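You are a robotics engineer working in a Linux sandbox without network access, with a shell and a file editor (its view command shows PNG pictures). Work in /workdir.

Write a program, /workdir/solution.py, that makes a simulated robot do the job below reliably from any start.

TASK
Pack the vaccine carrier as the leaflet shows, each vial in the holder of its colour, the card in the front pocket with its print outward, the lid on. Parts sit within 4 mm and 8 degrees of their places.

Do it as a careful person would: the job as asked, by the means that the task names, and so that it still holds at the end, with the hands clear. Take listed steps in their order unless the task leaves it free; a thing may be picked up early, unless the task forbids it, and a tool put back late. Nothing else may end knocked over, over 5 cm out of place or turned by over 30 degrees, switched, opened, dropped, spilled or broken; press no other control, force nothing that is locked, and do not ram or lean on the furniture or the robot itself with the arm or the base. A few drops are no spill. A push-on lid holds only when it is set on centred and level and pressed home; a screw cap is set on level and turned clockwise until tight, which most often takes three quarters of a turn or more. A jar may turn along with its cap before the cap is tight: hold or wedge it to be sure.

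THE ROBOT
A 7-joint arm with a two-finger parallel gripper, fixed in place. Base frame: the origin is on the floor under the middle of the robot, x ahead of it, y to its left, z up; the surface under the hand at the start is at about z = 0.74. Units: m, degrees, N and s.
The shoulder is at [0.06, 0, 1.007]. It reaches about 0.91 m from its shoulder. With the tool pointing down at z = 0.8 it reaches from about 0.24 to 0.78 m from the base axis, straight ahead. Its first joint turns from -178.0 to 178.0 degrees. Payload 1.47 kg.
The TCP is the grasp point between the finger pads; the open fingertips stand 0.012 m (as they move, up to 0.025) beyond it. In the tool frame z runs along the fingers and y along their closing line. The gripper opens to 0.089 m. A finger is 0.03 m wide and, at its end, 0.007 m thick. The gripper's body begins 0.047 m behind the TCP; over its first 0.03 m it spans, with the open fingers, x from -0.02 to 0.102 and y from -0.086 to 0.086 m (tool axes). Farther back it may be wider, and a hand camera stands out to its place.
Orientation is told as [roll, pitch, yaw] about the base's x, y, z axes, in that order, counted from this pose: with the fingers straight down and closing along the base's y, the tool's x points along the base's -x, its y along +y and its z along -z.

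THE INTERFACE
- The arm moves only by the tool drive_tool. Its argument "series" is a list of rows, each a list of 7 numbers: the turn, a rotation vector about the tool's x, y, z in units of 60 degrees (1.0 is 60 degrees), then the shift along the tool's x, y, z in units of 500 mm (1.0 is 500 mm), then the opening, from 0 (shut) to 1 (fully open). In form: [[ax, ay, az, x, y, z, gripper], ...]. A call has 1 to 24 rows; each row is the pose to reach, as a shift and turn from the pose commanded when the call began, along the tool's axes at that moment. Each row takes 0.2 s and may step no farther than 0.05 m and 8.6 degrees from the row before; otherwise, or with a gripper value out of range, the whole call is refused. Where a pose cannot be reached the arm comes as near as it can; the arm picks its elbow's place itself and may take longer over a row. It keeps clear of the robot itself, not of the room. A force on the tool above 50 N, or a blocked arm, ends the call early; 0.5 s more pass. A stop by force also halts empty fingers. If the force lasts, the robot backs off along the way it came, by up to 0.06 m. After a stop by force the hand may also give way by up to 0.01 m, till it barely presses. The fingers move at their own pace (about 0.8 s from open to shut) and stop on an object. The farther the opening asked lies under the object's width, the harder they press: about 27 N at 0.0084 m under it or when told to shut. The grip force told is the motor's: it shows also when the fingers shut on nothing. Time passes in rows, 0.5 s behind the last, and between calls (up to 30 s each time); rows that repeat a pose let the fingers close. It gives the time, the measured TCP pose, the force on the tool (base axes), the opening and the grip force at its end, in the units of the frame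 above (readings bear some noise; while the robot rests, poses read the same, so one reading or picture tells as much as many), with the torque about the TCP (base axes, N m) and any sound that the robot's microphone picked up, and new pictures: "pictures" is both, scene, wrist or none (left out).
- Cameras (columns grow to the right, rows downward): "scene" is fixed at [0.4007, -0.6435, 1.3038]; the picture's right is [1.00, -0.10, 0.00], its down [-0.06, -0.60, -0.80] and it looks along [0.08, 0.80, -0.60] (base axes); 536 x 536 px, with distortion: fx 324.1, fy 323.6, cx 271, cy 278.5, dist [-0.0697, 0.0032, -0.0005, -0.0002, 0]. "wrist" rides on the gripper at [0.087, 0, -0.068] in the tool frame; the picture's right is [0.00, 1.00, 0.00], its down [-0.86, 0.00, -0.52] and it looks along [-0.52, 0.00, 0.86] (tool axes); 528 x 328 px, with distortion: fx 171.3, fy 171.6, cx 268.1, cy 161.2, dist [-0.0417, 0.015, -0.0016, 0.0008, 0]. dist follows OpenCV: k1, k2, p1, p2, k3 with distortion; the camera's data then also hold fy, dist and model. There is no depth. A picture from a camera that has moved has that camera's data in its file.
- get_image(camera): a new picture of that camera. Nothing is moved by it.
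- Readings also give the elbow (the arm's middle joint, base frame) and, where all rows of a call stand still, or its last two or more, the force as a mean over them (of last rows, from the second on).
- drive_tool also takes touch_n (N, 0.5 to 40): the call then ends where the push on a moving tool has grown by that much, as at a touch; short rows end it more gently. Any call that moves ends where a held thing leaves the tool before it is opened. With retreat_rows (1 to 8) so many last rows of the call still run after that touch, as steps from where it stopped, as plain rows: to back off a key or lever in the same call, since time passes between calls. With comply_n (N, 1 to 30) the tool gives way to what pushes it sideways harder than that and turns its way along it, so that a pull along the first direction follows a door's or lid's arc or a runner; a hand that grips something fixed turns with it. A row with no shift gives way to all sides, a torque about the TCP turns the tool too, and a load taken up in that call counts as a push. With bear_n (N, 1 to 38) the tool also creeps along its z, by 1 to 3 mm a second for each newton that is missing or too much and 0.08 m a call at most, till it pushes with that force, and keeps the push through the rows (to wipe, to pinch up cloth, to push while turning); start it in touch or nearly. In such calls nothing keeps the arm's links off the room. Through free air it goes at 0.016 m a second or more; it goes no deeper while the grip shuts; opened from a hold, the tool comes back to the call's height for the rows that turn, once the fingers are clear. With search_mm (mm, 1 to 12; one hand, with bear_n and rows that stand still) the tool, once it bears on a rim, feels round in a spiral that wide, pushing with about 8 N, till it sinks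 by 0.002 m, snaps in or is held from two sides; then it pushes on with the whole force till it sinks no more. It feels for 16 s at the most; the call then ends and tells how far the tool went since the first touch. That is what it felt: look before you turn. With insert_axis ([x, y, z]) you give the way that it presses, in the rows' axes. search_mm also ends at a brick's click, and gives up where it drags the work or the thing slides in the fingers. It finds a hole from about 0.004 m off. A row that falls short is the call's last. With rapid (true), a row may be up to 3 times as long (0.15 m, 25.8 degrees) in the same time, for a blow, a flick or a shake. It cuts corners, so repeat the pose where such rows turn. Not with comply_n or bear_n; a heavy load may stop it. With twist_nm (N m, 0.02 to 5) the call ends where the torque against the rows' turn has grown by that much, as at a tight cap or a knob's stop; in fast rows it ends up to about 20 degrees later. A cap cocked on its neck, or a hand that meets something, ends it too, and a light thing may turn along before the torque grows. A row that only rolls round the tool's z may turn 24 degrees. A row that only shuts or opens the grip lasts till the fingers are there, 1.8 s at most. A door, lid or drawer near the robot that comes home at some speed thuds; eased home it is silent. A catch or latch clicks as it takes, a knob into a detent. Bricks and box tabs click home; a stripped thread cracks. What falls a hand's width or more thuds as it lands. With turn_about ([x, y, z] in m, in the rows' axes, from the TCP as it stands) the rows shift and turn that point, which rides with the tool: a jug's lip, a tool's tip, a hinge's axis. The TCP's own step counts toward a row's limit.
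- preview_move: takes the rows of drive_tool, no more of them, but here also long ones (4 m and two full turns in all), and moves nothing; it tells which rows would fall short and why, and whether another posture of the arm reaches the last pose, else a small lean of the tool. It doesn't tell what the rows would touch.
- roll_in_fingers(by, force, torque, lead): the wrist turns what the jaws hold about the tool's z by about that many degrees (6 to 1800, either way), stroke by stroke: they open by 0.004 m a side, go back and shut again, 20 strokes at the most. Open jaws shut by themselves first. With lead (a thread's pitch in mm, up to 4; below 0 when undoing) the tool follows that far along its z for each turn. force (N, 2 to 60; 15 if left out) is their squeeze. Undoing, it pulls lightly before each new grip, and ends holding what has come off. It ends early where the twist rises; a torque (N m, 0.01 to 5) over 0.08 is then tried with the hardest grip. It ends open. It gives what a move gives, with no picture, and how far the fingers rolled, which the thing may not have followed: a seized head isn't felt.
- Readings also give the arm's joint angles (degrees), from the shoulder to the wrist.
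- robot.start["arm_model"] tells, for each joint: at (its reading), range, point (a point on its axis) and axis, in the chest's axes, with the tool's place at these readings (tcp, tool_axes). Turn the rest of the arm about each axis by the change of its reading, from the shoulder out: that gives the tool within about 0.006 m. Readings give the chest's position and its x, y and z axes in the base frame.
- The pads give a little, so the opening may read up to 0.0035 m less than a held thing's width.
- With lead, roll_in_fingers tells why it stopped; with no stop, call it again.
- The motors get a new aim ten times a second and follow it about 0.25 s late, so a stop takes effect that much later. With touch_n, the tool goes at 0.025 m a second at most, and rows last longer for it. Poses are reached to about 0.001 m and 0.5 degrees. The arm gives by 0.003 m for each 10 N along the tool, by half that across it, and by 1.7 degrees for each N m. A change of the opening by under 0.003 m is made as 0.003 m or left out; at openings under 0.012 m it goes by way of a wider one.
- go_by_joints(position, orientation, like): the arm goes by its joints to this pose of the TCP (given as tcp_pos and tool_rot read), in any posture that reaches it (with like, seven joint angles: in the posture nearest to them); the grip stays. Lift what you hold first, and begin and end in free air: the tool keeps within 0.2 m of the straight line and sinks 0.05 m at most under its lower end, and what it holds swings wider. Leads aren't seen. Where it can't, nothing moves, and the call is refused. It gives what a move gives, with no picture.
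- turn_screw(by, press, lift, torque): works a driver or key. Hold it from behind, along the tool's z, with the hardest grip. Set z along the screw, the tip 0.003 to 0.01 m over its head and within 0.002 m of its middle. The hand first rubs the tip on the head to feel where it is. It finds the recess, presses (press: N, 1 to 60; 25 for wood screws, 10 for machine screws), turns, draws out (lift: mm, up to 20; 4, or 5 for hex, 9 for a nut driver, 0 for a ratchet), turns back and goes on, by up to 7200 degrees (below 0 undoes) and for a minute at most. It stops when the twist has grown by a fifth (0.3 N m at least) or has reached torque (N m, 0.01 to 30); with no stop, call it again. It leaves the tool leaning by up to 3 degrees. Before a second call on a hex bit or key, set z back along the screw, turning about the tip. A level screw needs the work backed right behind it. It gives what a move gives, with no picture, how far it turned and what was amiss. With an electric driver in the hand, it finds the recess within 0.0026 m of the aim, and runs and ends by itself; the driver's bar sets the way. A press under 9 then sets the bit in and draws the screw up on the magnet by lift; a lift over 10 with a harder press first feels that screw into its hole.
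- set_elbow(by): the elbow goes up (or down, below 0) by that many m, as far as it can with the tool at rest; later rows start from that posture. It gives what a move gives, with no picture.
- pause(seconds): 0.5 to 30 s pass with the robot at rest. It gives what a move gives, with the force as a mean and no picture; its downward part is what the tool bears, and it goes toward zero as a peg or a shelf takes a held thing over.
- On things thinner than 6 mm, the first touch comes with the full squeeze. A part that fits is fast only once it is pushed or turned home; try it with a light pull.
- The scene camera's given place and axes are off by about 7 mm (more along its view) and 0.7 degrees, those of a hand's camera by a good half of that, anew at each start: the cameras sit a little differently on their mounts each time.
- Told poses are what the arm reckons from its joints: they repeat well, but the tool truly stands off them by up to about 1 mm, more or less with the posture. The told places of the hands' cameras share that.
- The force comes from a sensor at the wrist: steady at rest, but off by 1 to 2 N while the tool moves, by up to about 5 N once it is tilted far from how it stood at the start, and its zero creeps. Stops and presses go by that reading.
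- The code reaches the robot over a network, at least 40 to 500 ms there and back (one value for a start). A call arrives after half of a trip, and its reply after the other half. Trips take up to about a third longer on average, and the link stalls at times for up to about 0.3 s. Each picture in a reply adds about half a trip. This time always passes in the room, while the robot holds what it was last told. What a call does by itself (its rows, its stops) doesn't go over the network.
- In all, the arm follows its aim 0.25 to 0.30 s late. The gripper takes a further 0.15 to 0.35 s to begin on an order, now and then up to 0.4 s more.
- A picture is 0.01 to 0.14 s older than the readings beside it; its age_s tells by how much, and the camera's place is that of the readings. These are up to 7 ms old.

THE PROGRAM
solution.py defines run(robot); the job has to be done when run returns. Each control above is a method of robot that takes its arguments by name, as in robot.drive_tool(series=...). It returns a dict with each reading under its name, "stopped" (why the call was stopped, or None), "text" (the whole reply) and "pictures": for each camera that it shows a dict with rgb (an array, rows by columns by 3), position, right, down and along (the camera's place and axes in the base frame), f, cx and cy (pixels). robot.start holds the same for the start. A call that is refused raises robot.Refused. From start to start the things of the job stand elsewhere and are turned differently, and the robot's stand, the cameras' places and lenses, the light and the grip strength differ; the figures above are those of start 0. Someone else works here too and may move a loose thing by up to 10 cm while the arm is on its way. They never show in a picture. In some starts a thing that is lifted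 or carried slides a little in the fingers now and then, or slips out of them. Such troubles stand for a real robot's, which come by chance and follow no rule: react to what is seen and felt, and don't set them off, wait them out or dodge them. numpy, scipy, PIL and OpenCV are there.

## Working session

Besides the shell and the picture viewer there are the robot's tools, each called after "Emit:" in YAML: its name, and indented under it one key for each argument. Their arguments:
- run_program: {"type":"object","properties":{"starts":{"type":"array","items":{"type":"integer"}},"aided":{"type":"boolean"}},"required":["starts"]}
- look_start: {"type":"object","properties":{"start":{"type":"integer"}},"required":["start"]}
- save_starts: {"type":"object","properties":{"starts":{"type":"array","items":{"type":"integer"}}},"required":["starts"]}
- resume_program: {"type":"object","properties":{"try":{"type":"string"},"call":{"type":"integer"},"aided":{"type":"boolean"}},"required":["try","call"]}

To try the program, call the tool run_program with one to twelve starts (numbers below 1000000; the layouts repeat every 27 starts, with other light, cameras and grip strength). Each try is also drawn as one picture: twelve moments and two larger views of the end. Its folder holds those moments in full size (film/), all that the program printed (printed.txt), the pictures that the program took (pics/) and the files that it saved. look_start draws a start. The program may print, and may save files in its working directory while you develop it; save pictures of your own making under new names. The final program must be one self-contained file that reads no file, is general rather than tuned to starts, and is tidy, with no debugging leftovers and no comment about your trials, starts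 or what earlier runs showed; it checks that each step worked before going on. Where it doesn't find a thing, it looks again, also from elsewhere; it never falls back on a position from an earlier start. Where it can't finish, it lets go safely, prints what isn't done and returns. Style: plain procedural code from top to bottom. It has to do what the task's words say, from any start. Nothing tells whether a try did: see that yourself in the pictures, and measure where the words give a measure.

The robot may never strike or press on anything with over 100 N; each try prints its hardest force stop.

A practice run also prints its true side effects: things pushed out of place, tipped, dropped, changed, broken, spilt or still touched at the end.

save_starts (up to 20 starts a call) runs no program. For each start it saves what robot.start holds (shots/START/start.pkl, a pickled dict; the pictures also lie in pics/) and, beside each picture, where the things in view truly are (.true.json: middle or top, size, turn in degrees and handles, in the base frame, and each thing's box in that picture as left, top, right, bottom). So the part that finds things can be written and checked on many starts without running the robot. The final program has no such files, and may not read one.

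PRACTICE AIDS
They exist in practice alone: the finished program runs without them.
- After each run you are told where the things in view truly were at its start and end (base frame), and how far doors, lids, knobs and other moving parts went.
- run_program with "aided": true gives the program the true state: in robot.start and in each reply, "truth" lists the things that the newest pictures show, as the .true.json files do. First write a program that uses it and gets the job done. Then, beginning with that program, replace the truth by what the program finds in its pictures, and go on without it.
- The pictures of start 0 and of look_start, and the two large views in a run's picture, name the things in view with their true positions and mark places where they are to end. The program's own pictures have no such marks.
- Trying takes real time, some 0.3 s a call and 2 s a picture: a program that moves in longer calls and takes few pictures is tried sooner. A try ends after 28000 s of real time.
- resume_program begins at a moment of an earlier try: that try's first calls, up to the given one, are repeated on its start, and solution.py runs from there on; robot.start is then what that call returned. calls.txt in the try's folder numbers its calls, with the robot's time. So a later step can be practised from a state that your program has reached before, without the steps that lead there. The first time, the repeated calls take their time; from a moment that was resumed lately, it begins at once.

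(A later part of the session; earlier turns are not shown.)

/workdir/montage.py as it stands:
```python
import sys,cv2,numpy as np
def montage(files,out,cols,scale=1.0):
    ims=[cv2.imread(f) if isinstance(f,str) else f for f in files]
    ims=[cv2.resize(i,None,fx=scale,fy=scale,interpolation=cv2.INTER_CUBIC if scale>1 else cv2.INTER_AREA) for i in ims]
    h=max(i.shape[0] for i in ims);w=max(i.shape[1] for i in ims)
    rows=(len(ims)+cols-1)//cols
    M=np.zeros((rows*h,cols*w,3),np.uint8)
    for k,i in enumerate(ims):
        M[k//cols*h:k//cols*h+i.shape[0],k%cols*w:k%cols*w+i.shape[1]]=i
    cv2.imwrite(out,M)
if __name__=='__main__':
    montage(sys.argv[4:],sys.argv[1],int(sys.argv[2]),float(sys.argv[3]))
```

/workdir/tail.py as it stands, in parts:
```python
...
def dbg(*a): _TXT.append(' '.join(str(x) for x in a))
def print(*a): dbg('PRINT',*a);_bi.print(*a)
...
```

```bash
cd /workdir && grep -n "PLAN\|LOWERED\|PRINT\|TRUTH\|PICKED\|SEATED" runs/043_start2013/dbg.txt | head -60; echo; grep -n "PLAN\|LOWERED\|PRINT\|TRUTH\|PICKED\|SEATED" runs/043_start2014/dbg.txt | head -40
```

```text
29:PLAN orange holder effort 6.4 [0.486, 0.413, 0.782, 269.351, 5.0, 0.0] [0.633, 0.154, 0.823, 273.069, 4.993, 3.011]
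36:PICKED orange holder 0.0336 27.9 [-0.2, -0.1, -0.2]
38:  TRUTH orange holder orange vial holder tool-frame diff [1.1, 0.0, -0.7] tilt 3 w 0.0336
42:LOWERED orange holder False (0, 0) depth 10.6 [-0.4, -0.2, 0.8] (0.0367 -0.0001 0.0546 y0.2 t3.1)
44:  TRUTH orange holder orange vial holder tool-frame diff [1.0, -0.2, -0.4] tilt 3 w 0.0336
48:LOWERED orange holder False (0, 0) depth 14.5 [-0.2, -0.2, 1.2] (0.0375 0.0001 0.0585 y0.2 t3.0)
50:  TRUTH orange holder orange vial holder tool-frame diff [0.5, -0.3, 3.5] tilt 3 w 0.0336
54:  TRUTH orange holder orange vial holder tool-frame diff [0.5, -0.6, -0.1] tilt 3 w 0.0336
58:LOWERED orange holder False (0.0015, 0) depth 10.7 [0.1, -0.1, 0.4] (0.0382 0.0003 0.0547 y-0.3 t3.2)
60:  TRUTH orange holder orange vial holder tool-frame diff [0.7, -0.6, -0.3] tilt 3 w 0.0336
64:LOWERED orange holder False (-0.0015, 0) depth 12.6 [0.0, 0.0, 0.5] (0.0342 0.0003 0.0566 y0.0 t2.9)
66:  TRUTH orange holder orange vial holder tool-frame diff [0.4, -0.0, -0.3] tilt 3 w 0.0336
70:LOWERED orange holder False (0, 0.0015) depth 12.2 [-0.3, 0.1, 1.1] (0.0367 0.0023 0.0562 y-0.0 t3.0)
72:  TRUTH orange holder orange vial holder tool-frame diff [-0.2, -0.1, -0.4] tilt 3 w 0.0336
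76:LOWERED orange holder False (0, -0.0015) depth 12.3 [0.0, 0.2, 0.0] (0.0365 -0.0013 0.0563 y-0.0 t2.8)
77:PRINT Setback: the orange holder does not go into its place.
81:PLAN orange holder effort 5.9 [0.486, 0.413, 0.783, 269.226, 5.0, 0.0] [0.634, 0.154, 0.823, 273.086, 4.993, 3.011]
88:PICKED orange holder 0.0336 28.2 [-0.1, -0.1, 0.1]
90:  TRUTH orange holder orange vial holder tool-frame diff [-0.2, 0.0, -0.6] tilt 3 w 0.0336
95:LOWERED orange holder True (0, 0) depth 1.4 [-0.1, -0.3, 1.1] (0.0367 -0.0001 0.0454 y-0.3 t3.0)
100:SEATED orange holder True true-wanted [-1.2, 0.1, 1.0] tilt 0
101:PLAN green holder effort 5.5 [0.488, 0.567, 0.783, 269.375, 10.0, 0.0] [0.565, 0.148, 0.824, 272.273, 9.986, -3.046]
108:PRINT Setback: the green holder cannot be reached: the fingers met something.
113:PLAN green holder effort 17.1 [0.489, 0.586, 0.791, 269.351, 35.0, 0.0] [0.576, 0.194, 0.832, 272.802, 35.0, -0.0]
122:PICKED green holder 0.0048 26.5 [0.0, -0.2, 0.5]
124:  TRUTH green holder green vial holder tool-frame diff [0.3, 0.1, -0.6] tilt 1 w 0.0048
128:LOWERED green holder False (0, 0) depth 11.5 [-0.1, -0.4, 1.2] (-0.0356 -0.0004 0.0555 y0.2 t0.3)
130:  TRUTH green holder green vial holder tool-frame diff [-0.0, 0.1, -0.5] tilt 1 w 0.0048
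135:LOWERED green holder True (0, 0) depth 0.7 [-0.2, -0.5, 1.2] (-0.0359 0.0004 0.0447 y-0.2 t0.1)
140:SEATED green holder True true-wanted [0.4, 0.4, 0.8] tilt 0
141:PLAN orange vial effort 0.3 [0.428, 0.361, 0.808, 240.0, 10.0, 0.0] [0.634, 0.111, 0.852, 152.847, 10.0, 0.0]
148:PICKED orange vial 0.0176 27.5 [0.2, -0.4, 0.3]
150:  TRUTH orange vial orange-capped vial tool-frame diff [0.2, 0.0, -0.3] tilt 1 w 0.0176
153:  TRUTH orange vial orange-capped vial tool-frame diff [-0.6, -0.6, -1.0] tilt 1 w 0.0176
157:LOWERED orange vial True (0, 0) depth 0.2 [0.1, -0.4, 1.2] (-0.0002 -0.0462 0.0042 y-90.0 t0.1)
161:SEATED orange vial True true-wanted [-0.3, 0.7, 0.1] tilt 0
162:PLAN orange vial effort 1.2 [0.431, 0.435, 0.807, 270.0, 10.0, 0.0] [0.635, 0.136, 0.852, 272.744, 10.0, 0.0]
169:PICKED orange vial 0.0176 28.1 [-0.1, -0.8, 0.5]
171:  TRUTH orange vial orange-capped vial tool-frame diff [-0.2, -1.0, 0.1] tilt 1 w 0.0176
174:  TRUTH orange vial orange-capped vial tool-frame diff [0.4, -0.6, -0.5] tilt 1 w 0.0176
178:LOWERED orange vial True (0, 0) depth 0.5 [-0.1, -0.4, 1.1] (-0.0002 -0.0156 0.0045 y0.1 t0.2)
182:SEATED orange vial True true-wanted [-1.9, -0.3, 0.2] tilt 0
183:PLAN orange vial effort 1.1 [0.432, 0.546, 0.806, 270.0, 10.0, 0.0] [0.635, 0.167, 0.852, 272.64, 10.0, 0.0]
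190:PICKED orange vial 0.0179 28.2 [0.1, -0.5, 0.3]
192:  TRUTH orange vial orange-capped vial tool-frame diff [0.2, -0.2, 0.1] tilt 1 w 0.0179
195:  TRUTH orange vial orange-capped vial tool-frame diff [0.2, -0.3, -0.4] tilt 1 w 0.0179
199:LOWERED orange vial True (0, 0) depth 0.5 [0.1, -0.3, 1.0] (-0.0002 0.0157 0.0045 y-0.1 t0.4)
203:SEATED orange vial True true-wanted [-0.3, -0.1, 0.2] tilt 0
204:PLAN orange vial effort 3.1 [0.43, 0.581, 0.807, 240.0, 15.0, 0.0] [0.633, 0.196, 0.851, 272.882, 15.0, 0.0]
211:PICKED orange vial 0.0179 27.8 [0.0, -0.6, 0.2]
213:  TRUTH orange vial orange-capped vial tool-frame diff [-0.3, -1.0, -1.3] tilt 1 w 0.0179
216:  TRUTH orange vial orange-capped vial tool-frame diff [-0.4, -0.6, -1.5] tilt 1 w 0.0179
220:LOWERED orange vial True (0, 0) depth 0.0 [0.1, -0.3, 1.2] (-0.0000 0.0465 0.0040 y30.1 t0.3)
224:SEATED orange vial True true-wanted [-1.0, -1.1, 0.2] tilt 0
225:PLAN green vial effort 0.5 [0.429, 0.4, 0.807, 240.0, 5.0, 0.0] [0.566, 0.104, 0.852, 242.868, 5.0, 0.0]
232:PICKED green vial 0.0173 27.6 [-0.1, -0.3, -0.1]
234:  TRUTH green vial green-capped vial tool-frame diff [0.9, -0.6, -2.1] tilt 0 w 0.0173
237:  TRUTH green vial green-capped vial tool-frame diff [0.9, -0.5, -2.3] tilt 1 w 0.0173
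241:LOWERED green vial True (0, 0) depth -1.1 [-0.2, -0.4, 0.4] (0.0002 -0.0467 0.0029 y-0.1 t0.1)
245:SEATED green vial True true-wanted [-0.1, 0.5, 0.3] tilt 0

29:PLAN orange holder effort 6.8 [0.581, 0.38, 0.782, 269.827, 5.0, 0.0] [0.727, 0.15, 0.823, 267.372, 4.993, 3.011]
36:PICKED orange holder 0.0336 25.9 [-0.1, 0.5, -0.3]
38:  TRUTH orange holder orange vial holder tool-frame diff [0.1, 0.0, -0.8] tilt 3 w 0.0336
43:LOWERED orange holder True (0, 0) depth 2.1 [0.0, 0.2, 0.9] (0.0368 0.0006 0.0461 y0.1 t3.4)
48:SEATED orange holder True true-wanted [0.7, -0.1, 1.3] tilt 0
49:PLAN green holder effort 8.6 [0.581, 0.53, 0.784, 269.829, 20.0, 0.0] [0.658, 0.146, 0.825, 266.063, 19.971, -3.192]
56:PICKED green holder 0.0336 26.1 [0.5, 0.0, 0.2]
58:  TRUTH green holder green vial holder tool-frame diff [0.1, 0.1, -0.5] tilt 3 w 0.0336
62:LOWERED green holder False (0, 0) depth 11.0 [0.8, 0.0, 0.7] (-0.0366 0.0004 0.0550 y-0.1 t3.2)
64:  TRUTH green holder green vial holder tool-frame diff [0.9, 0.3, -0.2] tilt 3 w 0.0336
68:LOWERED green holder False (0, 0) depth 11.0 [0.5, 0.1, 1.2] (-0.0359 -0.0003 0.0550 y-0.2 t2.7)
70:  TRUTH green holder green vial holder tool-frame diff [0.0, -0.0, -0.4] tilt 3 w 0.0336
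74:LOWERED green holder False (0.0015, 0) depth 12.6 [0.3, -0.2, 1.0] (-0.0338 0.0007 0.0567 y-0.0 t3.0)
76:  TRUTH green holder green vial holder tool-frame diff [0.2, 0.9, -0.4] tilt 3 w 0.0336
80:LOWERED green holder False (-0.0015, 0) depth 10.8 [0.5, -0.2, 0.8] (-0.0373 0.0006 0.0548 y-0.1 t3.2)
82:  TRUTH green holder green vial holder tool-frame diff [0.5, 0.3, 0.3] tilt 3 w 0.0336
86:LOWERED green holder False (0, 0.0015) depth 10.9 [0.4, -0.4, 0.3] (-0.0362 0.0009 0.0550 y0.1 t2.7)
88:  TRUTH green holder green vial holder tool-frame diff [0.5, 0.6, 0.2] tilt 3 w 0.0336
92:LOWERED green holder False (0, -0.0015) depth 10.5 [0.5, 0.3, -0.3] (-0.0359 -0.0017 0.0545 y0.2 t3.2)
93:PRINT Setback: the green holder does not go into its place.
97:PLAN green holder effort 7.7 [0.581, 0.53, 0.785, 269.809, 20.0, 0.0] [0.658, 0.147, 0.825, 265.961, 19.971, -3.192]
105:PRINT Setback: the green holder slipped out of the fingers.
110:PLAN green holder effort 17.5 [0.589, 0.58, 0.79, 270.833, 35.0, 0.0] [0.673, 0.196, 0.831, 267.052, 35.0, 0.0]
117:PICKED green holder 0.0048 24.3 [0.8, -0.4, -0.7]
119:  TRUTH green holder green vial holder tool-frame diff [-0.3, 0.8, -0.2] tilt 0 w 0.0048
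124:LOWERED green holder True (0, 0) depth 1.1 [0.8, 0.2, 0.2] (-0.0355 -0.0002 0.0451 y-0.1 t0.4)
129:SEATED green holder True true-wanted [1.1, -0.0, 1.2] tilt 0
130:PLAN orange vial effort 1.4 [0.525, 0.33, 0.807, 270.0, 5.0, 0.0] [0.723, 0.106, 0.852, 147.038, 5.0, 0.0]
137:PICKED orange vial 0.0176 25.9 [-0.2, 0.7, -0.5]
139:  TRUTH orange vial orange-capped vial tool-frame diff [0.2, 0.1, -1.4] tilt 1 w 0.0173
142:  TRUTH orange vial orange-capped vial tool-frame diff [0.4, 0.2, -0.9] tilt 1 w 0.0173
146:LOWERED orange vial True (0, 0) depth 0.4 [0.5, 1.1, 0.7] (0.0011 -0.0462 0.0044 y-120.2 t0.5)
150:SEATED orange vial True true-wanted [0.6, 0.4, 0.5] tilt 0
151:PLAN orange vial effort 2.5 [0.526, 0.402, 0.807, 270.0, 10.0, 0.0] [0.728, 0.132, 0.852, 267.341, 10.0, 0.0]
158:PICKED orange vial 0.0176 25.9 [0.2, 0.7, -0.4]
160:  TRUTH orange vial orange-capped vial tool-frame diff [-1.0, 1.0, -0.9] tilt 2 w 0.0176
163:  TRUTH orange vial orange-capped vial tool-frame diff [-0.5, 1.0, -1.1] tilt 1 w 0.0176
167:LOWERED orange vial True (0, 0) depth 0.6 [0.2, 0.3, 0.4] (0.0006 -0.0160 0.0046 y-0.3 t0.2)
171:SEATED orange vial True true-wanted [1.9, -0.8, 0.3] tilt 0
172:PLAN orange vial effort 2.8 [0.526, 0.512, 0.807, 270.0, 10.0, 0.0] [0.729, 0.163, 0.852, 266.989, 10.0, 0.0]
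```

```bash
cd /workdir && sed -n 29,140p runs/043_start2013/dbg.txt | cut -c1-230
```

```text
PLAN orange holder effort 6.4 [0.486, 0.413, 0.782, 269.351, 5.0, 0.0] [0.633, 0.154, 0.823, 273.069, 4.993, 3.011]
LOOK 10 pick/watch call 25 [0.486, 0.373, 0.913, 269.3, 4.8, -0.0] q [16, 21, 27, 103, -7, 56, -44]
  fit refit orange holder [10] (0.4856 0.4147 0.7434 y-0.8 t0.0) e0.97 c1.00 n80 d [-0.3, -0.4, 0.2] [0.0, 0.0, -0.1]
LOOK 11 pick call 30 [0.486, 0.412, 0.817, 269.2, 5.2, 0.2] q [22, 33, 24, 101, -13, 45, -38]
  fit pick orange holder [11] (0.4857 0.4149 0.7438 y-0.7 t0.0) e0.96 c1.00 n76 d [0.1, 0.2, 0.4] [0.0, 0.0, 0.0]
  fit refit orange holder [10, 11] (0.4857 0.4148 0.7437 y-0.8 t0.0) e0.97 c1.00 n156 d [0.1, 0.1, 0.3] [0.0, 0.0, -0.0]
  drive 32 {'touch_n': 4} t 73.4 stop  err 0.0007 [0.4859, 0.4127, 0.7822] F [-0.2, 0.0, 0.4] w 0.0474 
PICKED orange holder 0.0336 27.9 [-0.2, -0.1, -0.2]
LOOK 12 put/line_up call 37 [0.633, 0.154, 0.941, 272.7, 4.5, 3.1] q [-3, 23, 20, 94, -4, 61, -75]
  TRUTH orange holder orange vial holder tool-frame diff [1.1, 0.0, -0.7] tilt 3 w 0.0336
  fit fit_held orange holder [12] (0.6351 0.1562 0.9023 y2.6 t3.2) e0.98 c1.00 n65 d [0.3, 0.3, 0.1] [-0.1, -0.0, 0.2]
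  fit track_carrier carrier [12] (0.5994 0.1542 0.7400 y2.8 t0.0) e1.00 c1.00 n86 d [0.3, 0.1, -0.0] [0.0, 0.0, -0.0]
  drive 41 {'touch_n': 3.5} t 91.1 stop stopped in row 8: the force on the tool changed by as much a err 0.0027 [0.634, 0.1538, 0.8333] F [-0.4, -0.2, 0.8] w 0.0336 
LOWERED orange holder False (0, 0) depth 10.6 [-0.4, -0.2, 0.8] (0.0367 -0.0001 0.0546 y0.2 t3.1)
LOOK 13 put/line_up call 46 [0.633, 0.154, 0.94, 272.7, 5.0, 3.1] q [-3, 23, 20, 94, -4, 60, -76]
  TRUTH orange holder orange vial holder tool-frame diff [1.0, -0.2, -0.4] tilt 3 w 0.0336
  fit fit_held orange holder [13] (0.6352 0.1564 0.9019 y2.6 t3.1) e0.98 c1.00 n65 d [0.2, 0.3, 0.4] [-0.3, -0.0, 0.1]
  fit track_carrier carrier [13] (0.5992 0.1542 0.7400 y2.8 t0.0) e1.00 c1.00 n86 d [-0.1, 0.0, 0.1] [0.0, 0.0, 0.0]
  drive 50 {'touch_n': 3.5} t 104.3 stop stopped in row 6: the force on the tool changed by as much a err 0.0066 [0.6348, 0.154, 0.8372] F [-0.2, -0.2, 1.2] w 0.0336 
LOWERED orange holder False (0, 0) depth 14.5 [-0.2, -0.2, 1.2] (0.0375 0.0001 0.0585 y0.2 t3.0)
LOOK 14 put/line_up call 55 [0.634, 0.154, 0.94, 272.7, 5.0, 2.9] q [-3, 23, 20, 93, -4, 61, -75]
  TRUTH orange holder orange vial holder tool-frame diff [0.5, -0.3, 3.5] tilt 3 w 0.0336
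  fit fit_held orange holder [14] (0.6362 0.1565 0.8978 y2.5 t3.0) e0.94 c1.00 n66 d [0.2, 0.2, -3.7] [-0.4, -0.1, 0.1]
  fit track_carrier carrier [14] (0.5994 0.1542 0.7400 y2.8 t0.0) e1.00 c1.00 n85 d [0.2, -0.0, -0.0] [0.0, 0.0, 0.0]
LOOK 15 put/line_up call 59 [0.633, 0.153, 0.944, 273.2, 5.4, 3.2] q [-4, 23, 20, 94, -4, 61, -76]
  TRUTH orange holder orange vial holder tool-frame diff [0.5, -0.6, -0.1] tilt 3 w 0.0336
  fit fit_held orange holder [15] (0.6356 0.1553 0.9020 y3.0 t3.2) e0.94 c1.00 n65 d [0.2, -0.2, 0.1] [-0.1, 0.1, 0.0]
  fit track_carrier carrier [15] (0.5994 0.1542 0.7400 y2.8 t0.0) e1.00 c1.00 n85 d [-0.1, -0.1, -0.0] [0.0, 0.0, 0.0]
  drive 63 {'touch_n': 3.5} t 121.9 stop stopped in row 7: the force on the tool changed by as much a err 0.0027 [0.6351, 0.1537, 0.8371] F [0.1, -0.1, 0.4] w 0.0336 
LOWERED orange holder False (0.0015, 0) depth 10.7 [0.1, -0.1, 0.4] (0.0382 0.0003 0.0547 y-0.3 t3.2)
LOOK 16 put/line_up call 68 [0.633, 0.154, 0.944, 273.0, 5.4, 2.9] q [-4, 23, 20, 93, -4, 61, -76]
  TRUTH orange holder orange vial holder tool-frame diff [0.7, -0.6, -0.3] tilt 3 w 0.0336
  fit fit_held orange holder [16] (0.6356 0.1561 0.9016 y2.8 t2.9) e0.94 c1.00 n65 d [0.2, -0.3, -0.1] [-0.1, 0.1, 0.0]
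  fit track_carrier carrier [16] (0.5995 0.1540 0.7400 y2.8 t0.0) e1.00 c1.00 n85 d [0.1, -0.2, -0.0] [0.0, 0.0, -0.0]
  drive 72 {'touch_n': 3.5} t 135.2 stop stopped in row 6: the force on the tool changed by as much a err 0.0047 [0.6314, 0.1533, 0.839] F [0.0, 0.0, 0.5] w 0.0336 
LOWERED orange holder False (-0.0015, 0) depth 12.6 [0.0, 0.0, 0.5] (0.0342 0.0003 0.0566 y0.0 t2.9)
LOOK 17 put/line_up call 77 [0.634, 0.153, 0.944, 273.0, 5.4, 2.9] q [-4, 23, 20, 93, -4, 61, -76]
  TRUTH orange holder orange vial holder tool-frame diff [0.4, -0.0, -0.3] tilt 3 w 0.0336
  fit fit_held orange holder [17] (0.6361 0.1556 0.9017 y2.8 t2.9) e0.94 c1.00 n65 d [0.3, -0.1, 0.0] [-0.2, 0.1, 0.0]
  fit track_carrier carrier [17] (0.5995 0.1542 0.7400 y2.8 t0.0) e1.00 c1.00 n85 d [0.1, 0.1, 0.0] [0.0, 0.0, 0.0]
  drive 81 {'touch_n': 3.5} t 148.4 stop stopped in row 6: the force on the tool changed by as much a err 0.0043 [0.6339, 0.1555, 0.8386] F [-0.3, 0.1, 1.1] w 0.0336 
LOWERED orange holder False (0, 0.0015) depth 12.2 [-0.3, 0.1, 1.1] (0.0367 0.0023 0.0562 y-0.0 t3.0)
LOOK 18 put/line_up call 86 [0.634, 0.154, 0.944, 273.0, 5.5, 2.9] q [-4, 23, 21, 93, -4, 61, -76]
  TRUTH orange holder orange vial holder tool-frame diff [-0.2, -0.1, -0.4] tilt 3 w 0.0336
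  fit fit_held orange holder [18] (0.6364 0.1559 0.9017 y2.9 t2.9) e0.94 c1.00 n66 d [0.5, -0.4, 0.0] [-0.2, 0.1, 0.1]
  fit track_carrier carrier [18] (0.5996 0.1542 0.7400 y2.8 t0.0) e1.00 c1.00 n85 d [0.0, -0.0, -0.0] [0.0, 0.0, 0.0]
  drive 90 {'touch_n': 3.5} t 161.7 stop stopped in row 6: the force on the tool changed by as much a err 0.0043 [0.634, 0.1519, 0.8387] F [0.0, 0.2, 0.0] w 0.0336 
LOWERED orange holder False (0, -0.0015) depth 12.3 [0.0, 0.2, 0.0] (0.0365 -0.0013 0.0563 y-0.0 t2.8)
PRINT Setback: the orange holder does not go into its place.
  drive 94 {'touch_n': 4} t 174.0 stop  err 0.0011 [0.4858, 0.4119, 0.8682] F [0.1, 0.2, 0.3] w 0.0336 
  drive 95 {'touch_n': 4} t 178.8 stop  err 0.0009 [0.4848, 0.4127, 0.7959] F [-0.1, 0.1, 0.3] w 0.0336 
  drive 96 {'touch_n': 3} t 182.0 stop stopped in row 13: the force on the tool changed by as much  err 0.0080 [0.4861, 0.4127, 0.7861] F [-0.3, -0.2, 1.7] w 0.0336 
PLAN orange holder effort 5.9 [0.486, 0.413, 0.783, 269.226, 5.0, 0.0] [0.634, 0.154, 0.823, 273.086, 4.993, 3.011]
LOOK 19 pick/watch call 102 [0.485, 0.374, 0.913, 269.2, 4.9, -0.3] q [16, 21, 27, 102, -7, 56, -44]
  fit refit orange holder [19] (0.4856 0.4146 0.7434 y-0.6 t0.0) e1.00 c1.00 n80 d [-0.1, -0.2, -0.3] [0.0, 0.0, 0.2]
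LOOK 20 pick call 107 [0.486, 0.412, 0.818, 269.3, 5.0, -0.1] q [22, 34, 25, 101, -14, 46, -38]
  fit pick orange holder [20] (0.4859 0.4148 0.7437 y-0.6 t0.0) e0.95 c1.00 n76 d [0.3, 0.2, 0.4] [0.0, 0.0, 0.0]
  fit refit orange holder [19, 20] (0.4858 0.4147 0.7436 y-0.7 t0.0) e0.97 c1.00 n156 d [0.2, 0.1, 0.2] [0.0, 0.0, -0.0]
  drive 109 {'touch_n': 4} t 201.4 stop  err 0.0005 [0.4859, 0.4126, 0.7822] F [-0.1, 0.1, 0.7] w 0.0477 
PICKED orange holder 0.0336 28.2 [-0.1, -0.1, 0.1]
LOOK 21 put/line_up call 114 [0.634, 0.154, 0.94, 273.2, 5.0, 3.0] q [-4, 23, 20, 93, -4, 61, -76]
  TRUTH orange holder orange vial holder tool-frame diff [-0.2, 0.0, -0.6] tilt 3 w 0.0336
  fit fit_held orange holder [21] (0.6360 0.1563 0.9018 y2.8 t3.1) e0.98 c1.00 n66 d [0.2, 0.1, 0.4] [-0.1, 0.0, -0.2]
  fit track_carrier carrier [21] (0.5991 0.1542 0.7400 y2.8 t0.0) e1.00 c1.00 n85 d [-0.5, 0.1, -0.0] [0.0, 0.0, -0.0]
  drive 118 {'touch_n': 3.5} t 219.2 stop  err 0.0001 [0.6335, 0.1539, 0.8308] F [-0.3, -0.1, 0.5] w 0.0336 
  drive 119 {'touch_n': 3.5} t 221.9 stop stopped in row 10: the force on the tool changed by as much  err 0.0064 [0.6338, 0.1538, 0.8243] F [-0.1, -0.3, 1.1] w 0.0336 
LOWERED orange holder True (0, 0) depth 1.4 [-0.1, -0.3, 1.1] (0.0367 -0.0001 0.0454 y-0.3 t3.0)
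LOOK 22 seated call 123 [0.633, 0.154, 0.939, 272.7, 5.0, 2.9] q [-4, 23, 20, 94, -4, 60, -76]
  fit track_carrier carrier [22] (0.5992 0.1542 0.7400 y2.8 t0.0) e1.00 c1.00 n96 d [0.1, 0.0, 0.0] [0.0, 0.0, 0.0]
  fit seated orange holder [22] (0.6349 0.1560 0.7846 y2.8 t0.3) e0.97 c1.00 n76 d [-0.3, 0.0, 0.6] [-0.0, 0.3, 0.0]
  fit refit orange holder [22] (0.6350 0.1558 0.7841 y2.8 t0.0) e0.97 c1.00 n76 d [-0.2, -0.2, 0.1] [0.0, 0.0, 0.0]
SEATED orange holder True true-wanted [-1.2, 0.1, 1.0] tilt 0
PLAN green holder effort 5.5 [0.488, 0.567, 0.783, 269.375, 10.0, 0.0] [0.565, 0.148, 0.824, 272.273, 9.986, -3.046]
LOOK 23 pick/watch call 126 [0.488, 0.518, 0.908, 269.4, 9.9, -0.2] q [31, 40, 26, 76, -11, 60, -34]
  fit refit green holder [23] (0.4880 0.5707 0.7427 y-0.9 t0.0) e1.00 c1.00 n80 d [0.4, -0.9, 0.1] [0.0, 0.0, -0.2]
LOOK 24 pick call 131 [0.487, 0.567, 0.818, 269.2, 10.0, -0.3] q [38, 54, 23, 66, -14, 55, -32]
  fit pick green holder [24] (0.4880 0.5710 0.7435 y-0.8 t0.0) e1.00 c1.00 n76 d [-0.0, 0.3, 0.8] [0.0, 0.0, 0.1]
  fit refit green holder [23, 24] (0.4880 0.5708 0.7432 y-0.8 t0.0) e1.00 c1.00 n156 d [-0.0, 0.1, 0.5] [0.0, 0.0, 0.1]
  drive 133 {'touch_n': 4} t 243.3 stop stopped in row 7: the force on the tool changed by as much a err 0.0137 [0.4884, 0.5666, 0.7971] F [-0.4, -0.2, 1.7] w 0.0477 
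PRINT Setback: the green holder cannot be reached: the fingers met something.
LOOK 25 next_part/survey/views_from/watch call 136 [0.44, 0.506, 0.946, 233.2, 19.9, -0.1] q [36, 20, 19, 103, -10, 39, 6]
LOOK 26 next_part/survey/views_from/watch call 138 [0.317, 0.578, 0.957, 171.7, 10.2, -0.1] q [63, 31, 9, 77, -16, 71, 84]
LOOK 27 next_part/survey/views_from/watch call 140 [0.511, 0.52, 0.957, 312.8, 10.0, -0.2] q [33, 55, 32, 42, -16, 86, -79]
  search green holder [25, 26, 27] (0.4735 0.5444 0.7434 y-0.6 t0.0) e1.00 c1.00 n228
PLAN green holder effort 17.1 [0.489, 0.586, 0.791, 269.351, 35.0, 0.0] [0.576, 0.194, 0.832, 272.802, 35.0, -0.0]
LOOK 28 pick/watch call 143 [0.472, 0.437, 0.873, 269.5, 34.8, -0.2] q [0, 27, 45, 118, 22, 21, -71]
  fit review orange vial [28] (0.4333 0.5870 0.7435 y0.0 t0.0) e0.77 c0.11 n44 d [0.4, 0.3, 0.1] [0.0, 0.0, 0.0]
  fit review orange vial [28] (0.4324 0.5505 0.7423 y0.0 t0.0) e0.80 c0.11 n50 d [0.2, 0.5, 0.2] [0.0, 0.0, 0.0]
  fit refit green holder [28] (0.4736 0.5446 0.7437 y-0.7 t0.0) e1.00 c1.00 n76 d [0.1, 0.2, 0.3] [0.0, 0.0, -0.0]
LOOK 29 pick call 148 [0.489, 0.586, 0.827, 269.2, 35.2, 0.0] q [25, 50, 32, 88, 4, 21, -50]
  fit pick green holder [29] (0.4738 0.5447 0.7441 y-1.1 t0.0) e0.91 c1.00 n23 d [0.3, 0.0, 0.4] [0.0, 0.0, -0.4]
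  fit refit green holder [28, 29] (0.4737 0.5446 0.7439 y-0.8 t0.0) e0.97 c1.00 n99 d [0.1, -0.0, 0.1] [0.0, 0.0, -0.1]
  drive 150 {'touch_n': 4} t 277.2 stop  err 0.0005 [0.4889, 0.5858, 0.792] F [0.0, -0.1, 1.0] w 0.0195 
PICKED green holder 0.0048 26.5 [0.0, -0.2, 0.5]
LOOK 30 put/line_up call 155 [0.576, 0.195, 0.95, 273.5, 35.1, 0.9] q [-30, 18, 43, 110, 28, 55, -98]
  TRUTH green holder green vial holder tool-frame diff [0.3, 0.1, -0.6] tilt 1 w 0.0048
  fit fit_held green holder [30] (0.5643 0.1539 0.9002 y3.1 t0.6) e1.00 c0.50 n5 d [0.4, 0.7, -1.2] [-0.1, -0.1, 0.1]
  fit track_carrier carrier [30] (0.5996 0.1545 0.7401 y2.8 t0.0) e1.00 c1.00 n67 d [0.4, 0.3, 0.1] [0.0, 0.0, 0.0]
  drive 159 {'touch_n': 3.5} t 295.2 stop stopped in row 7: the force on the tool changed by as much a err 0.0036 [0.5766, 0.1944, 0.8437] F [-0.1, -0.4, 1.2] w 0.0048 
LOWERED green holder False (0, 0) depth 11.5 [-0.1, -0.4, 1.2] (-0.0356 -0.0004 0.0555 y0.2 t0.3)
LOOK 31 put/line_up call 164 [0.575, 0.195, 0.95, 272.9, 34.9, 0.6] q [-30, 17, 42, 110, 28, 55, -98]
  TRUTH green holder green vial holder tool-frame diff [-0.0, 0.1, -0.5] tilt 1 w 0.0048
  fit fit_held green holder [31] (0.5634 0.1542 0.9002 y2.7 t0.4) e1.00 c0.50 n5 d [0.5, 0.9, -1.5] [-0.1, -0.2, 0.1]
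  fit track_carrier carrier [31] (0.5996 0.1546 0.7401 y2.9 t0.0) e1.00 c1.00 n67 d [-0.0, 0.1, 0.0] [0.0, 0.0, 0.1]
  drive 168 {'touch_n': 3.5} t 308.8 stop  err 0.0009 [0.5753, 0.1952, 0.8398] F [0.1, -0.2, 0.4] w 0.0048 
  drive 169 {'touch_n': 3.5} t 311.5 stop stopped in row 11: the force on the tool changed by as much  err 0.0058 [0.5762, 0.1952, 0.833] F [-0.2, -0.5, 1.2] w 0.0051 
LOWERED green holder True (0, 0) depth 0.7 [-0.2, -0.5, 1.2] (-0.0359 0.0004 0.0447 y-0.2 t0.1)
LOOK 32 seated call 173 [0.576, 0.194, 0.942, 272.7, 34.6, 0.3] q [-29, 18, 42, 110, 28, 54, -98]
  fit track_carrier carrier [32] (0.5996 0.1543 0.7402 y2.8 t0.0) e1.00 c1.00 n66 d [-0.0, -0.3, 0.0] [0.0, 0.0, -0.1]
  fit seated green holder [32] (0.5646 0.1527 0.7843 y2.9 t0.2) e1.00 c1.00 n33 d [0.9, 0.0, 0.2] [-0.2, 0.0, 0.1]
  fit refit green holder [32] (0.5645 0.1527 0.7842 y2.9 t0.0) e1.00 c1.00 n33 d [0.9, 0.1, 0.0] [0.0, 0.0, 0.1]
SEATED green holder True true-wanted [0.4, 0.4, 0.8] tilt 0
```

```bash
cd /workdir && sed -n 49,110p runs/043_start2014/dbg.txt | cut -c1-230; cat vw.py; cat dev.py | head -60
```

```text
PLAN green holder effort 8.6 [0.581, 0.53, 0.784, 269.829, 20.0, 0.0] [0.658, 0.146, 0.825, 266.063, 19.971, -3.192]
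LOOK 14 pick/watch call 49 [0.582, 0.462, 0.897, 269.9, 20.4, 0.0] q [1, 55, 57, 76, -33, 56, -36]
  fit refit green holder [14] (0.5809 0.5381 0.7430 y-0.1 t0.0) e1.00 c1.00 n80 d [-0.1, -0.4, 0.4] [0.0, 0.0, 0.1]
LOOK 15 pick call 54 [0.581, 0.53, 0.819, 269.9, 20.0, 0.1] q [16, 67, 51, 60, -38, 54, -34]
  fit pick green holder [15] (0.5808 0.5377 0.7431 y-0.3 t0.0) e0.99 c1.00 n80 d [-0.1, -0.4, 0.1] [0.0, 0.0, -0.2]
  fit refit green holder [14, 15] (0.5808 0.5380 0.7435 y-0.2 t0.0) e0.99 c1.00 n160 d [-0.1, -0.2, 0.5] [0.0, 0.0, -0.1]
  drive 56 {'touch_n': 4} t 123.6 stop  err 0.0006 [0.5803, 0.5296, 0.7855] F [0.6, 0.4, 0.2] w 0.0477 
PICKED green holder 0.0336 26.1 [0.5, 0.0, 0.2]
LOOK 16 put/line_up call 61 [0.658, 0.147, 0.944, 265.5, 20.1, -3.1] q [-38, 48, 66, 84, -24, 68, -60]
  TRUTH green holder green vial holder tool-frame diff [0.1, 0.1, -0.5] tilt 3 w 0.0336
  fit fit_held green holder [16] (0.6550 0.1553 0.9016 y-3.7 t3.4) e0.90 c1.00 n68 d [-1.1, 0.0, -0.0] [0.4, 0.3, -0.7]
  fit track_carrier carrier [16] (0.6921 0.1527 0.7397 y-2.9 t0.0) e1.00 c1.00 n86 d [-0.2, -0.2, 0.0] [0.0, 0.0, -0.1]
  drive 65 {'touch_n': 3.5} t 142.8 stop stopped in row 8: the force on the tool changed by as much a err 0.0030 [0.6574, 0.1466, 0.8368] F [0.8, 0.0, 0.7] w 0.0336 
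LOWERED green holder False (0, 0) depth 11.0 [0.8, 0.0, 0.7] (-0.0366 0.0004 0.0550 y-0.1 t3.2)
LOOK 17 put/line_up call 70 [0.657, 0.146, 0.944, 265.6, 20.3, -2.8] q [-38, 47, 66, 85, -24, 68, -61]
  TRUTH green holder green vial holder tool-frame diff [0.9, 0.3, -0.2] tilt 3 w 0.0336
  fit fit_held green holder [17] (0.6551 0.1547 0.9015 y-3.6 t3.1) e0.88 c0.91 n69 d [-0.9, 0.3, -0.1] [0.4, 0.2, -0.5]
  fit track_carrier carrier [17] (0.6924 0.1530 0.7397 y-2.9 t0.0) e1.00 c1.00 n85 d [0.3, 0.3, 0.0] [0.0, 0.0, 0.0]
  drive 74 {'touch_n': 3.5} t 157.2 stop stopped in row 7: the force on the tool changed by as much a err 0.0031 [0.658, 0.1462, 0.8369] F [0.5, 0.1, 1.2] w 0.0336 
LOWERED green holder False (0, 0) depth 11.0 [0.5, 0.1, 1.2] (-0.0359 -0.0003 0.0550 y-0.2 t2.7)
LOOK 18 put/line_up call 79 [0.657, 0.146, 0.943, 265.4, 20.1, -3.4] q [-37, 46, 64, 84, -23, 68, -62]
  TRUTH green holder green vial holder tool-frame diff [0.0, -0.0, -0.4] tilt 3 w 0.0336
  fit fit_held green holder [18] (0.6544 0.1544 0.9011 y-3.6 t3.6) e0.88 c0.91 n69 d [-0.8, 0.1, 0.5] [0.3, 0.2, -0.5]
  fit track_carrier carrier [18] (0.6924 0.1529 0.7398 y-2.9 t0.0) e1.00 c1.00 n87 d [-0.0, -0.1, 0.0] [0.0, 0.0, -0.0]
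  drive 83 {'touch_n': 3.5} t 171.6 stop stopped in row 7: the force on the tool changed by as much a err 0.0047 [0.6603, 0.1467, 0.8385] F [0.3, -0.2, 1.0] w 0.0336 
LOWERED green holder False (0.0015, 0) depth 12.6 [0.3, -0.2, 1.0] (-0.0338 0.0007 0.0567 y-0.0 t3.0)
LOOK 19 put/line_up call 88 [0.658, 0.146, 0.944, 266.2, 19.9, -2.6] q [-37, 46, 64, 84, -23, 68, -62]
  TRUTH green holder green vial holder tool-frame diff [0.2, 0.9, -0.4] tilt 3 w 0.0336
  fit fit_held green holder [19] (0.6557 0.1544 0.9017 y-3.1 t2.9) e0.90 c0.91 n69 d [-0.8, 0.4, 0.0] [0.3, 0.2, -0.6]
  fit track_carrier carrier [19] (0.6923 0.1530 0.7398 y-2.9 t0.0) e1.00 c1.00 n82 d [-0.1, 0.2, 0.0] [0.0, 0.0, 0.0]
  drive 92 {'touch_n': 3.5} t 186.1 stop stopped in row 7: the force on the tool changed by as much a err 0.0029 [0.6568, 0.147, 0.8367] F [0.5, -0.2, 0.8] w 0.0336 
LOWERED green holder False (-0.0015, 0) depth 10.8 [0.5, -0.2, 0.8] (-0.0373 0.0006 0.0548 y-0.1 t3.2)
LOOK 20 put/line_up call 97 [0.658, 0.147, 0.943, 265.7, 19.8, -2.8] q [-36, 46, 63, 84, -22, 68, -62]
  TRUTH green holder green vial holder tool-frame diff [0.5, 0.3, 0.3] tilt 3 w 0.0336
  fit fit_held green holder [20] (0.6552 0.1557 0.9013 y-3.5 t3.2) e0.93 c0.91 n69 d [-0.8, 0.2, 0.1] [0.2, 0.3, -0.6]
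  fit track_carrier carrier [20] (0.6924 0.1530 0.7398 y-2.9 t0.0) e1.00 c1.00 n86 d [0.1, -0.0, 0.0] [0.0, 0.0, -0.0]
  drive 101 {'touch_n': 3.5} t 200.6 stop stopped in row 8: the force on the tool changed by as much a err 0.0030 [0.6578, 0.1474, 0.8369] F [0.4, -0.4, 0.3] w 0.0336 
LOWERED green holder False (0, 0.0015) depth 10.9 [0.4, -0.4, 0.3] (-0.0362 0.0009 0.0550 y0.1 t2.7)
LOOK 21 put/line_up call 106 [0.657, 0.146, 0.943, 265.2, 19.8, -3.2] q [-36, 45, 62, 84, -21, 68, -62]
  TRUTH green holder green vial holder tool-frame diff [0.5, 0.6, 0.2] tilt 3 w 0.0336
  fit fit_held green holder [21] (0.6545 0.1548 0.9012 y-3.8 t3.5) e0.88 c1.00 n69 d [-1.0, 0.3, 0.1] [0.1, 0.3, -0.4]
  fit track_carrier carrier [21] (0.6921 0.1532 0.7398 y-2.9 t0.0) e1.00 c1.00 n85 d [-0.4, 0.2, 0.0] [0.0, 0.0, -0.0]
  drive 110 {'touch_n': 3.5} t 215.1 stop stopped in row 8: the force on the tool changed by as much a err 0.0026 [0.658, 0.1451, 0.8365] F [0.5, 0.3, -0.3] w 0.0336 
LOWERED green holder False (0, -0.0015) depth 10.5 [0.5, 0.3, -0.3] (-0.0359 -0.0017 0.0545 y0.2 t3.2)
PRINT Setback: the green holder does not go into its place.
  drive 114 {'touch_n': 4} t 228.3 stop  err 0.0006 [0.5808, 0.53, 0.8671] F [0.3, -0.3, -0.5] w 0.0336 
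  drive 115 {'touch_n': 4} t 233.0 stop  err 0.0007 [0.58, 0.5296, 0.7958] F [0.7, -0.2, -0.4] w 0.0336 
  drive 116 {'touch_n': 3} t 235.6 stop stopped in row 9: the force on the tool changed by as much a err 0.0137 [0.5806, 0.5298, 0.7914] F [0.1, 0.1, 0.8] w 0.0336 
PLAN green holder effort 7.7 [0.581, 0.53, 0.785, 269.809, 20.0, 0.0] [0.658, 0.147, 0.825, 265.961, 19.971, -3.192]
LOOK 22 pick/watch call 122 [0.581, 0.461, 0.898, 269.8, 19.7, 0.3] q [3, 53, 54, 76, -30, 56, -37]
  fit refit green holder [22] (0.5799 0.5379 0.7427 y-0.6 t0.0) e1.00 c1.00 n80 d [-0.9, -0.0, -0.8] [0.0, 0.0, -0.4]
LOOK 23 pick call 127 [0.58, 0.53, 0.82, 269.3, 19.8, 0.0] q [17, 66, 48, 61, -34, 54, -34]
  fit pick green holder [23] (0.5800 0.5376 0.7428 y-0.4 t0.0) e1.00 c1.00 n80 d [0.2, -0.3, 0.0] [0.0, 0.0, 0.2]
  fit refit green holder [22, 23] (0.5800 0.5378 0.7431 y-0.5 t0.0) e0.99 c1.00 n160 d [0.1, -0.2, 0.4] [0.0, 0.0, 0.1]
  drive 129 {'touch_n': 4} t 259.1 stop  err 0.0003 [0.5797, 0.5293, 0.7851] F [0.7, -0.4, 0.1] w 0.0477 
  drive 131 {} t 263.0 stop stopped in row 6: the held thing left the tool; the commande err 0.1051 [0.5789, 0.5291, 0.8493] F [0.4, 0.6, 0.2] w 0.0218 
PRINT Setback: the green holder slipped out of the fingers.
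LOOK 24 next_part/survey/views_from/watch call 134 [0.523, 0.479, 0.945, 226.1, 20.2, -0.2] q [12, 32, 42, 92, -30, 45, 18]
LOOK 25 next_part/survey/views_from/watch call 136 [0.411, 0.552, 0.957, 163.3, 10.2, 0.1] q [44, 40, 27, 67, -28, 77, 89]
LOOK 26 next_part/survey/views_from/watch call 139 [0.57, 0.462, 0.957, 305.9, 10.1, 0.0] q [21, 59, 50, 42, -31, 88, -74]
  search green holder [24, 25, 26] (0.5746 0.5380 0.7420 y0.8 t0.0) e1.00 c1.00 n209
PLAN green holder effort 17.5 [0.589, 0.58, 0.79, 270.833, 35.0, 0.0] [0.673, 0.196, 0.831, 267.052, 35.0, 0.0]
from dev import *
# python3 vw.py run ids cols scale x0 y0 x1 y1 [o]  -> v/a.png ; o = overlay the state at that look
D,V=load(sys.argv[1]);ims=[];sc=float(sys.argv[4]);x0,y0,x1,y1=[int(int(a)*sc) for a in sys.argv[5:9]]
for i in map(int,sys.argv[2].split(',')):
    im=canvas(V[i],sc)
    if len(sys.argv)>9:
        STATE.update(D['log'][i]['state'])
        for t in STATE['things']: overlay(im,V[i],t['kind'],t['pose'],boxes_of(others(t)),sc)
    im=im[y0:y1,x0:x1].copy();cv2.putText(im,str(i),(4,20),0,.7,(0,255,255),2);ims.append(im)
montage(ims,'v/a.png',int(sys.argv[3]))
import pickle,time,glob,json,sys,cv2,numpy as np
from montage import montage
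for f in sorted(glob.glob('/workdir/src/[a-z]_*.py')): exec(compile(open(f).read(),f,'exec'))
STATE.update(mount=np.eye(4),things=[])
NOBOX=np.zeros((0,5,3))
def tool_from(r): return frame(*r['tcp_pos'],*r['tool_rot'][::-1])@DOWN
def oldviews(path): return [make_view(c,tool_from(r),r['width']) for t,c,r in pickle.load(open(path,'rb'))]
def canvas(view,sc): return cv2.resize(np.clip(view['rgb'],0,255).astype(np.uint8)[:,:,::-1],None,fx=sc,fy=sc,interpolation=cv2.INTER_CUBIC)
def dot(im,p,sc,col,r=1.2): cv2.circle(im,tuple(int(v) for v in ((p+.5)*sc-.5)*8),int(r*8),col,-1,cv2.LINE_AA,3)
def overlay(im,view,kind,pose,rest,sc):
    e,pts,off,pull=trace(view,kind,pose,rest,1.5)
    for p,o in zip(project(view,pts)[0],off): dot(im,p,sc,(0,255,0) if abs(o)<.7 else (0,0,255) if np.isfinite(o) else (255,0,255))
def crop(im,view,pose,sc,w=140,h=110,z=.04):
    c=project(view,apply(pose,[[0,0,z]]))[0][0]
    x=int(np.clip(c[0]-w/2,0,528-w)*sc);y=int(np.clip(c[1]-h/2,0,328-h)*sc)
    return im[y:y+int(h*sc),x:x+int(w*sc)]
def show(view,kind,pose,rest=NOBOX,sc=3,w=140,h=110,text='',z=.04):
    im=canvas(view,sc);overlay(im,view,kind,pose,rest,sc);im=crop(im,view,pose,sc,w,h,z).copy()
    cv2.putText(im,text,(4,16),0,.5,(0,255,255),1);return im
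def ps(T): return '(%.4f %.4f %.4f y%.1f t%.1f)'%(*T[:3,3],yaw_of(T),tilt_of(T))
def rs(r): return ps(r['pose'])+' e%.2f c%.2f n%d'%(r['edges'],r['colour'],r['seen'])
def load(run):
    D=pickle.load(open(f'/workdir/runs/{run}/log.pkl','rb'))
    STATE.update(D['end'])
    for l in D['log']:
        if np.ndim(l['pic']['rgb'])<3: l['pic']['rgb']=cv2.imdecode(l['pic']['rgb'],1)[:,:,::-1]
    V=[dict(make_view(l['pic'],l['tool'],l['width']),id=i) for i,l in enumerate(D['log'])]
    return D,V
def dims(kind,cases,zs=.0005):
    """cases: (mount,pose,views,rest). Fits per group: dz, growth in x, growth in y (mm), with z of each case held."""
    M=MODELS[kind];E0=M['edges'].copy();G=int(E0[-1,GROUP])+1;g=E0[:,GROUP].astype(int)
    def basis(e):
        o=np.zeros((len(e),3,3));o[:,0,2]=1
        n=unit(np.cross(e[:,ALONG],[0,0,1]));vert=e[:,ALONG][:,2]!=0;n[vert]=[0,1,0]
        ref=e[:,POINT] if kind!='x' else 0
        n*=np.sign((n*ref).sum(1)+1e-12)[:,None]
        o[:,1,0]=n[:,0];o[:,2,1]=n[:,1];return o
    tot=np.zeros((G,3));poses=[c[1] for c in cases]
    for span in(3,3,2,1.5,1.5):
        A=[];b=[]
        for k,(mount,_,views,rest) in enumerate(cases):
            STATE['mount']=mount
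            for v in views:
                e,p,off,pull=trace(v,kind,poses[k],rest,span);f=np.isfinite(off)
                if not f.any(): continue
                e,p,off,pull=e[f],p[f],off[f],pull[f]
                r=np.zeros((len(e),3*G+3*len(cases)));loc=pull@poses[k][:3,:3];B=np.einsum('nkj,nj->nk',basis(e),loc)
                for j in range(3): r[np.arange(len(e)),3*e[:,GROUP].astype(int)+j]=B[:,j]
                r[:,3*G+3*k:3*G+3*k+3]=levers(poses[k],p,pull)[:,[0,1,5]]
                A.append(r);b.append(off)
        A=np.vstack(A);b=np.hstack(b);x=np.zeros(A.shape[1])
        for w in(2,1,.5,.4):
            W=1/(1+((b-A@x)/w)**2)/.25;x=np.linalg.solve(A.T*W@A+np.eye(len(x))/.01**2,A.T@(W*b))
        tot+=x[:3*G].reshape(G,3)
        M['edges']=E0.copy();M['edges'][:,POINT]+=np.einsum('nk,nkj->nj',tot[g],basis(E0))
        for k in range(len(cases)): s=x[3*G+3*k:][:3];poses[k]=poses[k]@nudge([s[0],s[1],0,0,0,s[2]])
    print(kind,'n',len(b),'mad %.2f'%np.median(abs(b-A@x)),'(dz,gx,gy) per group:',np.round(tot*1000,1).tolist());M['edges']=E0
```

```bash
cd /workdir && cat > t39.py <<'E'
import glob,re,numpy as np
rows=[]
for f in sorted(glob.glob('runs/0[2-4]*/dbg.txt')):
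    if int(f[5:8])<22: continue
    for l in open(f):
        m=re.match(r'LOWERED (\w+) holder (\w+) \((.*?)\) depth (\S+) \[.*\] \((\S+) (\S+) (\S+) y(\S+) t(\S+)\)',l)
        if m:
            x=float(m[5]);s=np.sign(x)
            rows.append((f[5:20],m[1],m[2]=='True',m[3],float(m[4]),(abs(x)-.036)*1000,float(m[6])*1000,(float(m[8])+90)%180-90,float(m[9])))
print(len(rows),sum(r[2] for r in rows))
for col in 'orange','green':
    print(col)
    for lo in np.arange(-3,3,.4):
        R=[r for r in rows if r[1]==col and lo<=r[5]<lo+.4]
        if R: print('%.1f'%lo,len(R),sum(r[2] for r in R))
for r in rows:
    if not r[2]: print(r[0],r[1],r[3],r[4],np.round(r[5:],1))
E
python3 t39.py
```

```text
188 149
orange
-1.8 1 0
-1.0 2 2
-0.6 1 1
-0.2 13 13
0.2 32 29
0.6 33 28
1.0 6 3
1.4 6 0
1.8 1 0
2.2 3 0
green
-2.6 3 0
-1.0 5 3
-0.6 33 31
-0.2 29 25
0.2 12 10
0.6 4 3
1.0 2 0
1.4 1 0
1.8 1 1
022_start19/dbg orange 0, 0 10.8 [ 0.7 -0.   0.2  3.2]
022_start19/dbg orange 0, 0 10.8 [ 0.6  0.  -0.1  3. ]
022_start19/dbg orange 0.0015, 0 10.6 [ 2.4 -0.3 -0.2  3.4]
022_start23/dbg orange 0, 0 10.9 [1.4 0.3 0.1 4.5]
028_start41/dbg orange 0, 0 10.5 [ 0.6  0.3 -0.1  3.1]
028_start44/dbg orange 0, 0 10.3 [0.4 0.4 0.1 2.8]
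033_start54/dbg orange 0, 0 11.3 [1.9 0.5 0.1 3. ]
039_start1022/d orange 0, 0 11.0 [ 1.2  0.7 -0.4  3.9]
042_start1019/d green 0, 0 9.8 [-0.1  0.2  0.1  3. ]
042_start1019/d green 0, 0 9.4 [-0.4  0.3  0.   2.9]
042_start1019/d green 0.0015, 0 11.8 [-2.4 -0.1  0.   3. ]
042_start1019/d green -0.0015, 0 9.9 [1.6 0.2 0.  3. ]
042_start1019/d green 0, 0.0015 11.3 [-0.9  2.6  0.1  2.8]
042_start1019/d green 0, -0.0015 11.3 [ 1.  -2.1  0.1  3.2]
042_start1022/d orange 0, 0 10.8 [ 1.3  0.2 -0.1  4.2]
043_start2013/d orange 0, 0 10.6 [ 0.7 -0.1  0.2  3.1]
043_start2013/d orange 0, 0 14.5 [1.5 0.1 0.2 3. ]
043_start2013/d orange 0.0015, 0 10.7 [ 2.2  0.3 -0.3  3.2]
043_start2013/d orange -0.0015, 0 12.6 [-1.8  0.3  0.   2.9]
043_start2013/d orange 0, 0.0015 12.2 [0.7 2.3 0.  3. ]
043_start2013/d orange 0, -0.0015 12.3 [ 0.5 -1.3  0.   2.8]
043_start2013/d green 0, 0 11.5 [-0.4 -0.4  0.2  0.3]
043_start2014/d green 0, 0 11.0 [ 0.6  0.4 -0.1  3.2]
043_start2014/d green 0, 0 11.0 [-0.1 -0.3 -0.2  2.7]
043_start2014/d green 0.0015, 0 12.6 [-2.2  0.7  0.   3. ]
043_start2014/d green -0.0015, 0 10.8 [ 1.3  0.6 -0.1  3.2]
043_start2014/d green 0, 0.0015 10.9 [0.2 0.9 0.1 2.7]
043_start2014/d green 0, -0.0015 10.5 [-0.1 -1.7  0.2  3.2]
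043_start2015/d orange 0, 0 10.9 [ 1.5 -0.  -0.5  3. ]
043_start2016/d orange 0, 0 10.5 [ 1.7 -0.2  0.1  2.8]
043_start2016/d orange 0, 0 10.8 [ 1.1  0.1 -0.3  2.8]
043_start2016/d orange 0.0015, 0 10.5 [ 2.2  0.6 -0.3  3.2]
043_start2016/d green 0, 0 12.1 [0.4 0.7 0.  3.3]
043_start2016/d green 0, 0 12.2 [0.1 0.1 0.  3. ]
043_start2016/d green 0.0015, 0 12.3 [-2.3  0.7  0.1  2.9]
043_start2019/d orange 0, 0 10.6 [ 0.5 -0.1  0.2  3. ]
043_start2019/d orange 0, 0 10.6 [1.5 0.1 0.2 3. ]
043_start2019/d orange 0.0015, 0 10.7 [ 1.5 -0.2 -0.4  3.1]
043_start2019/d green 0, 0 14.6 [-0.7 -0.   0.1  3.1]
```

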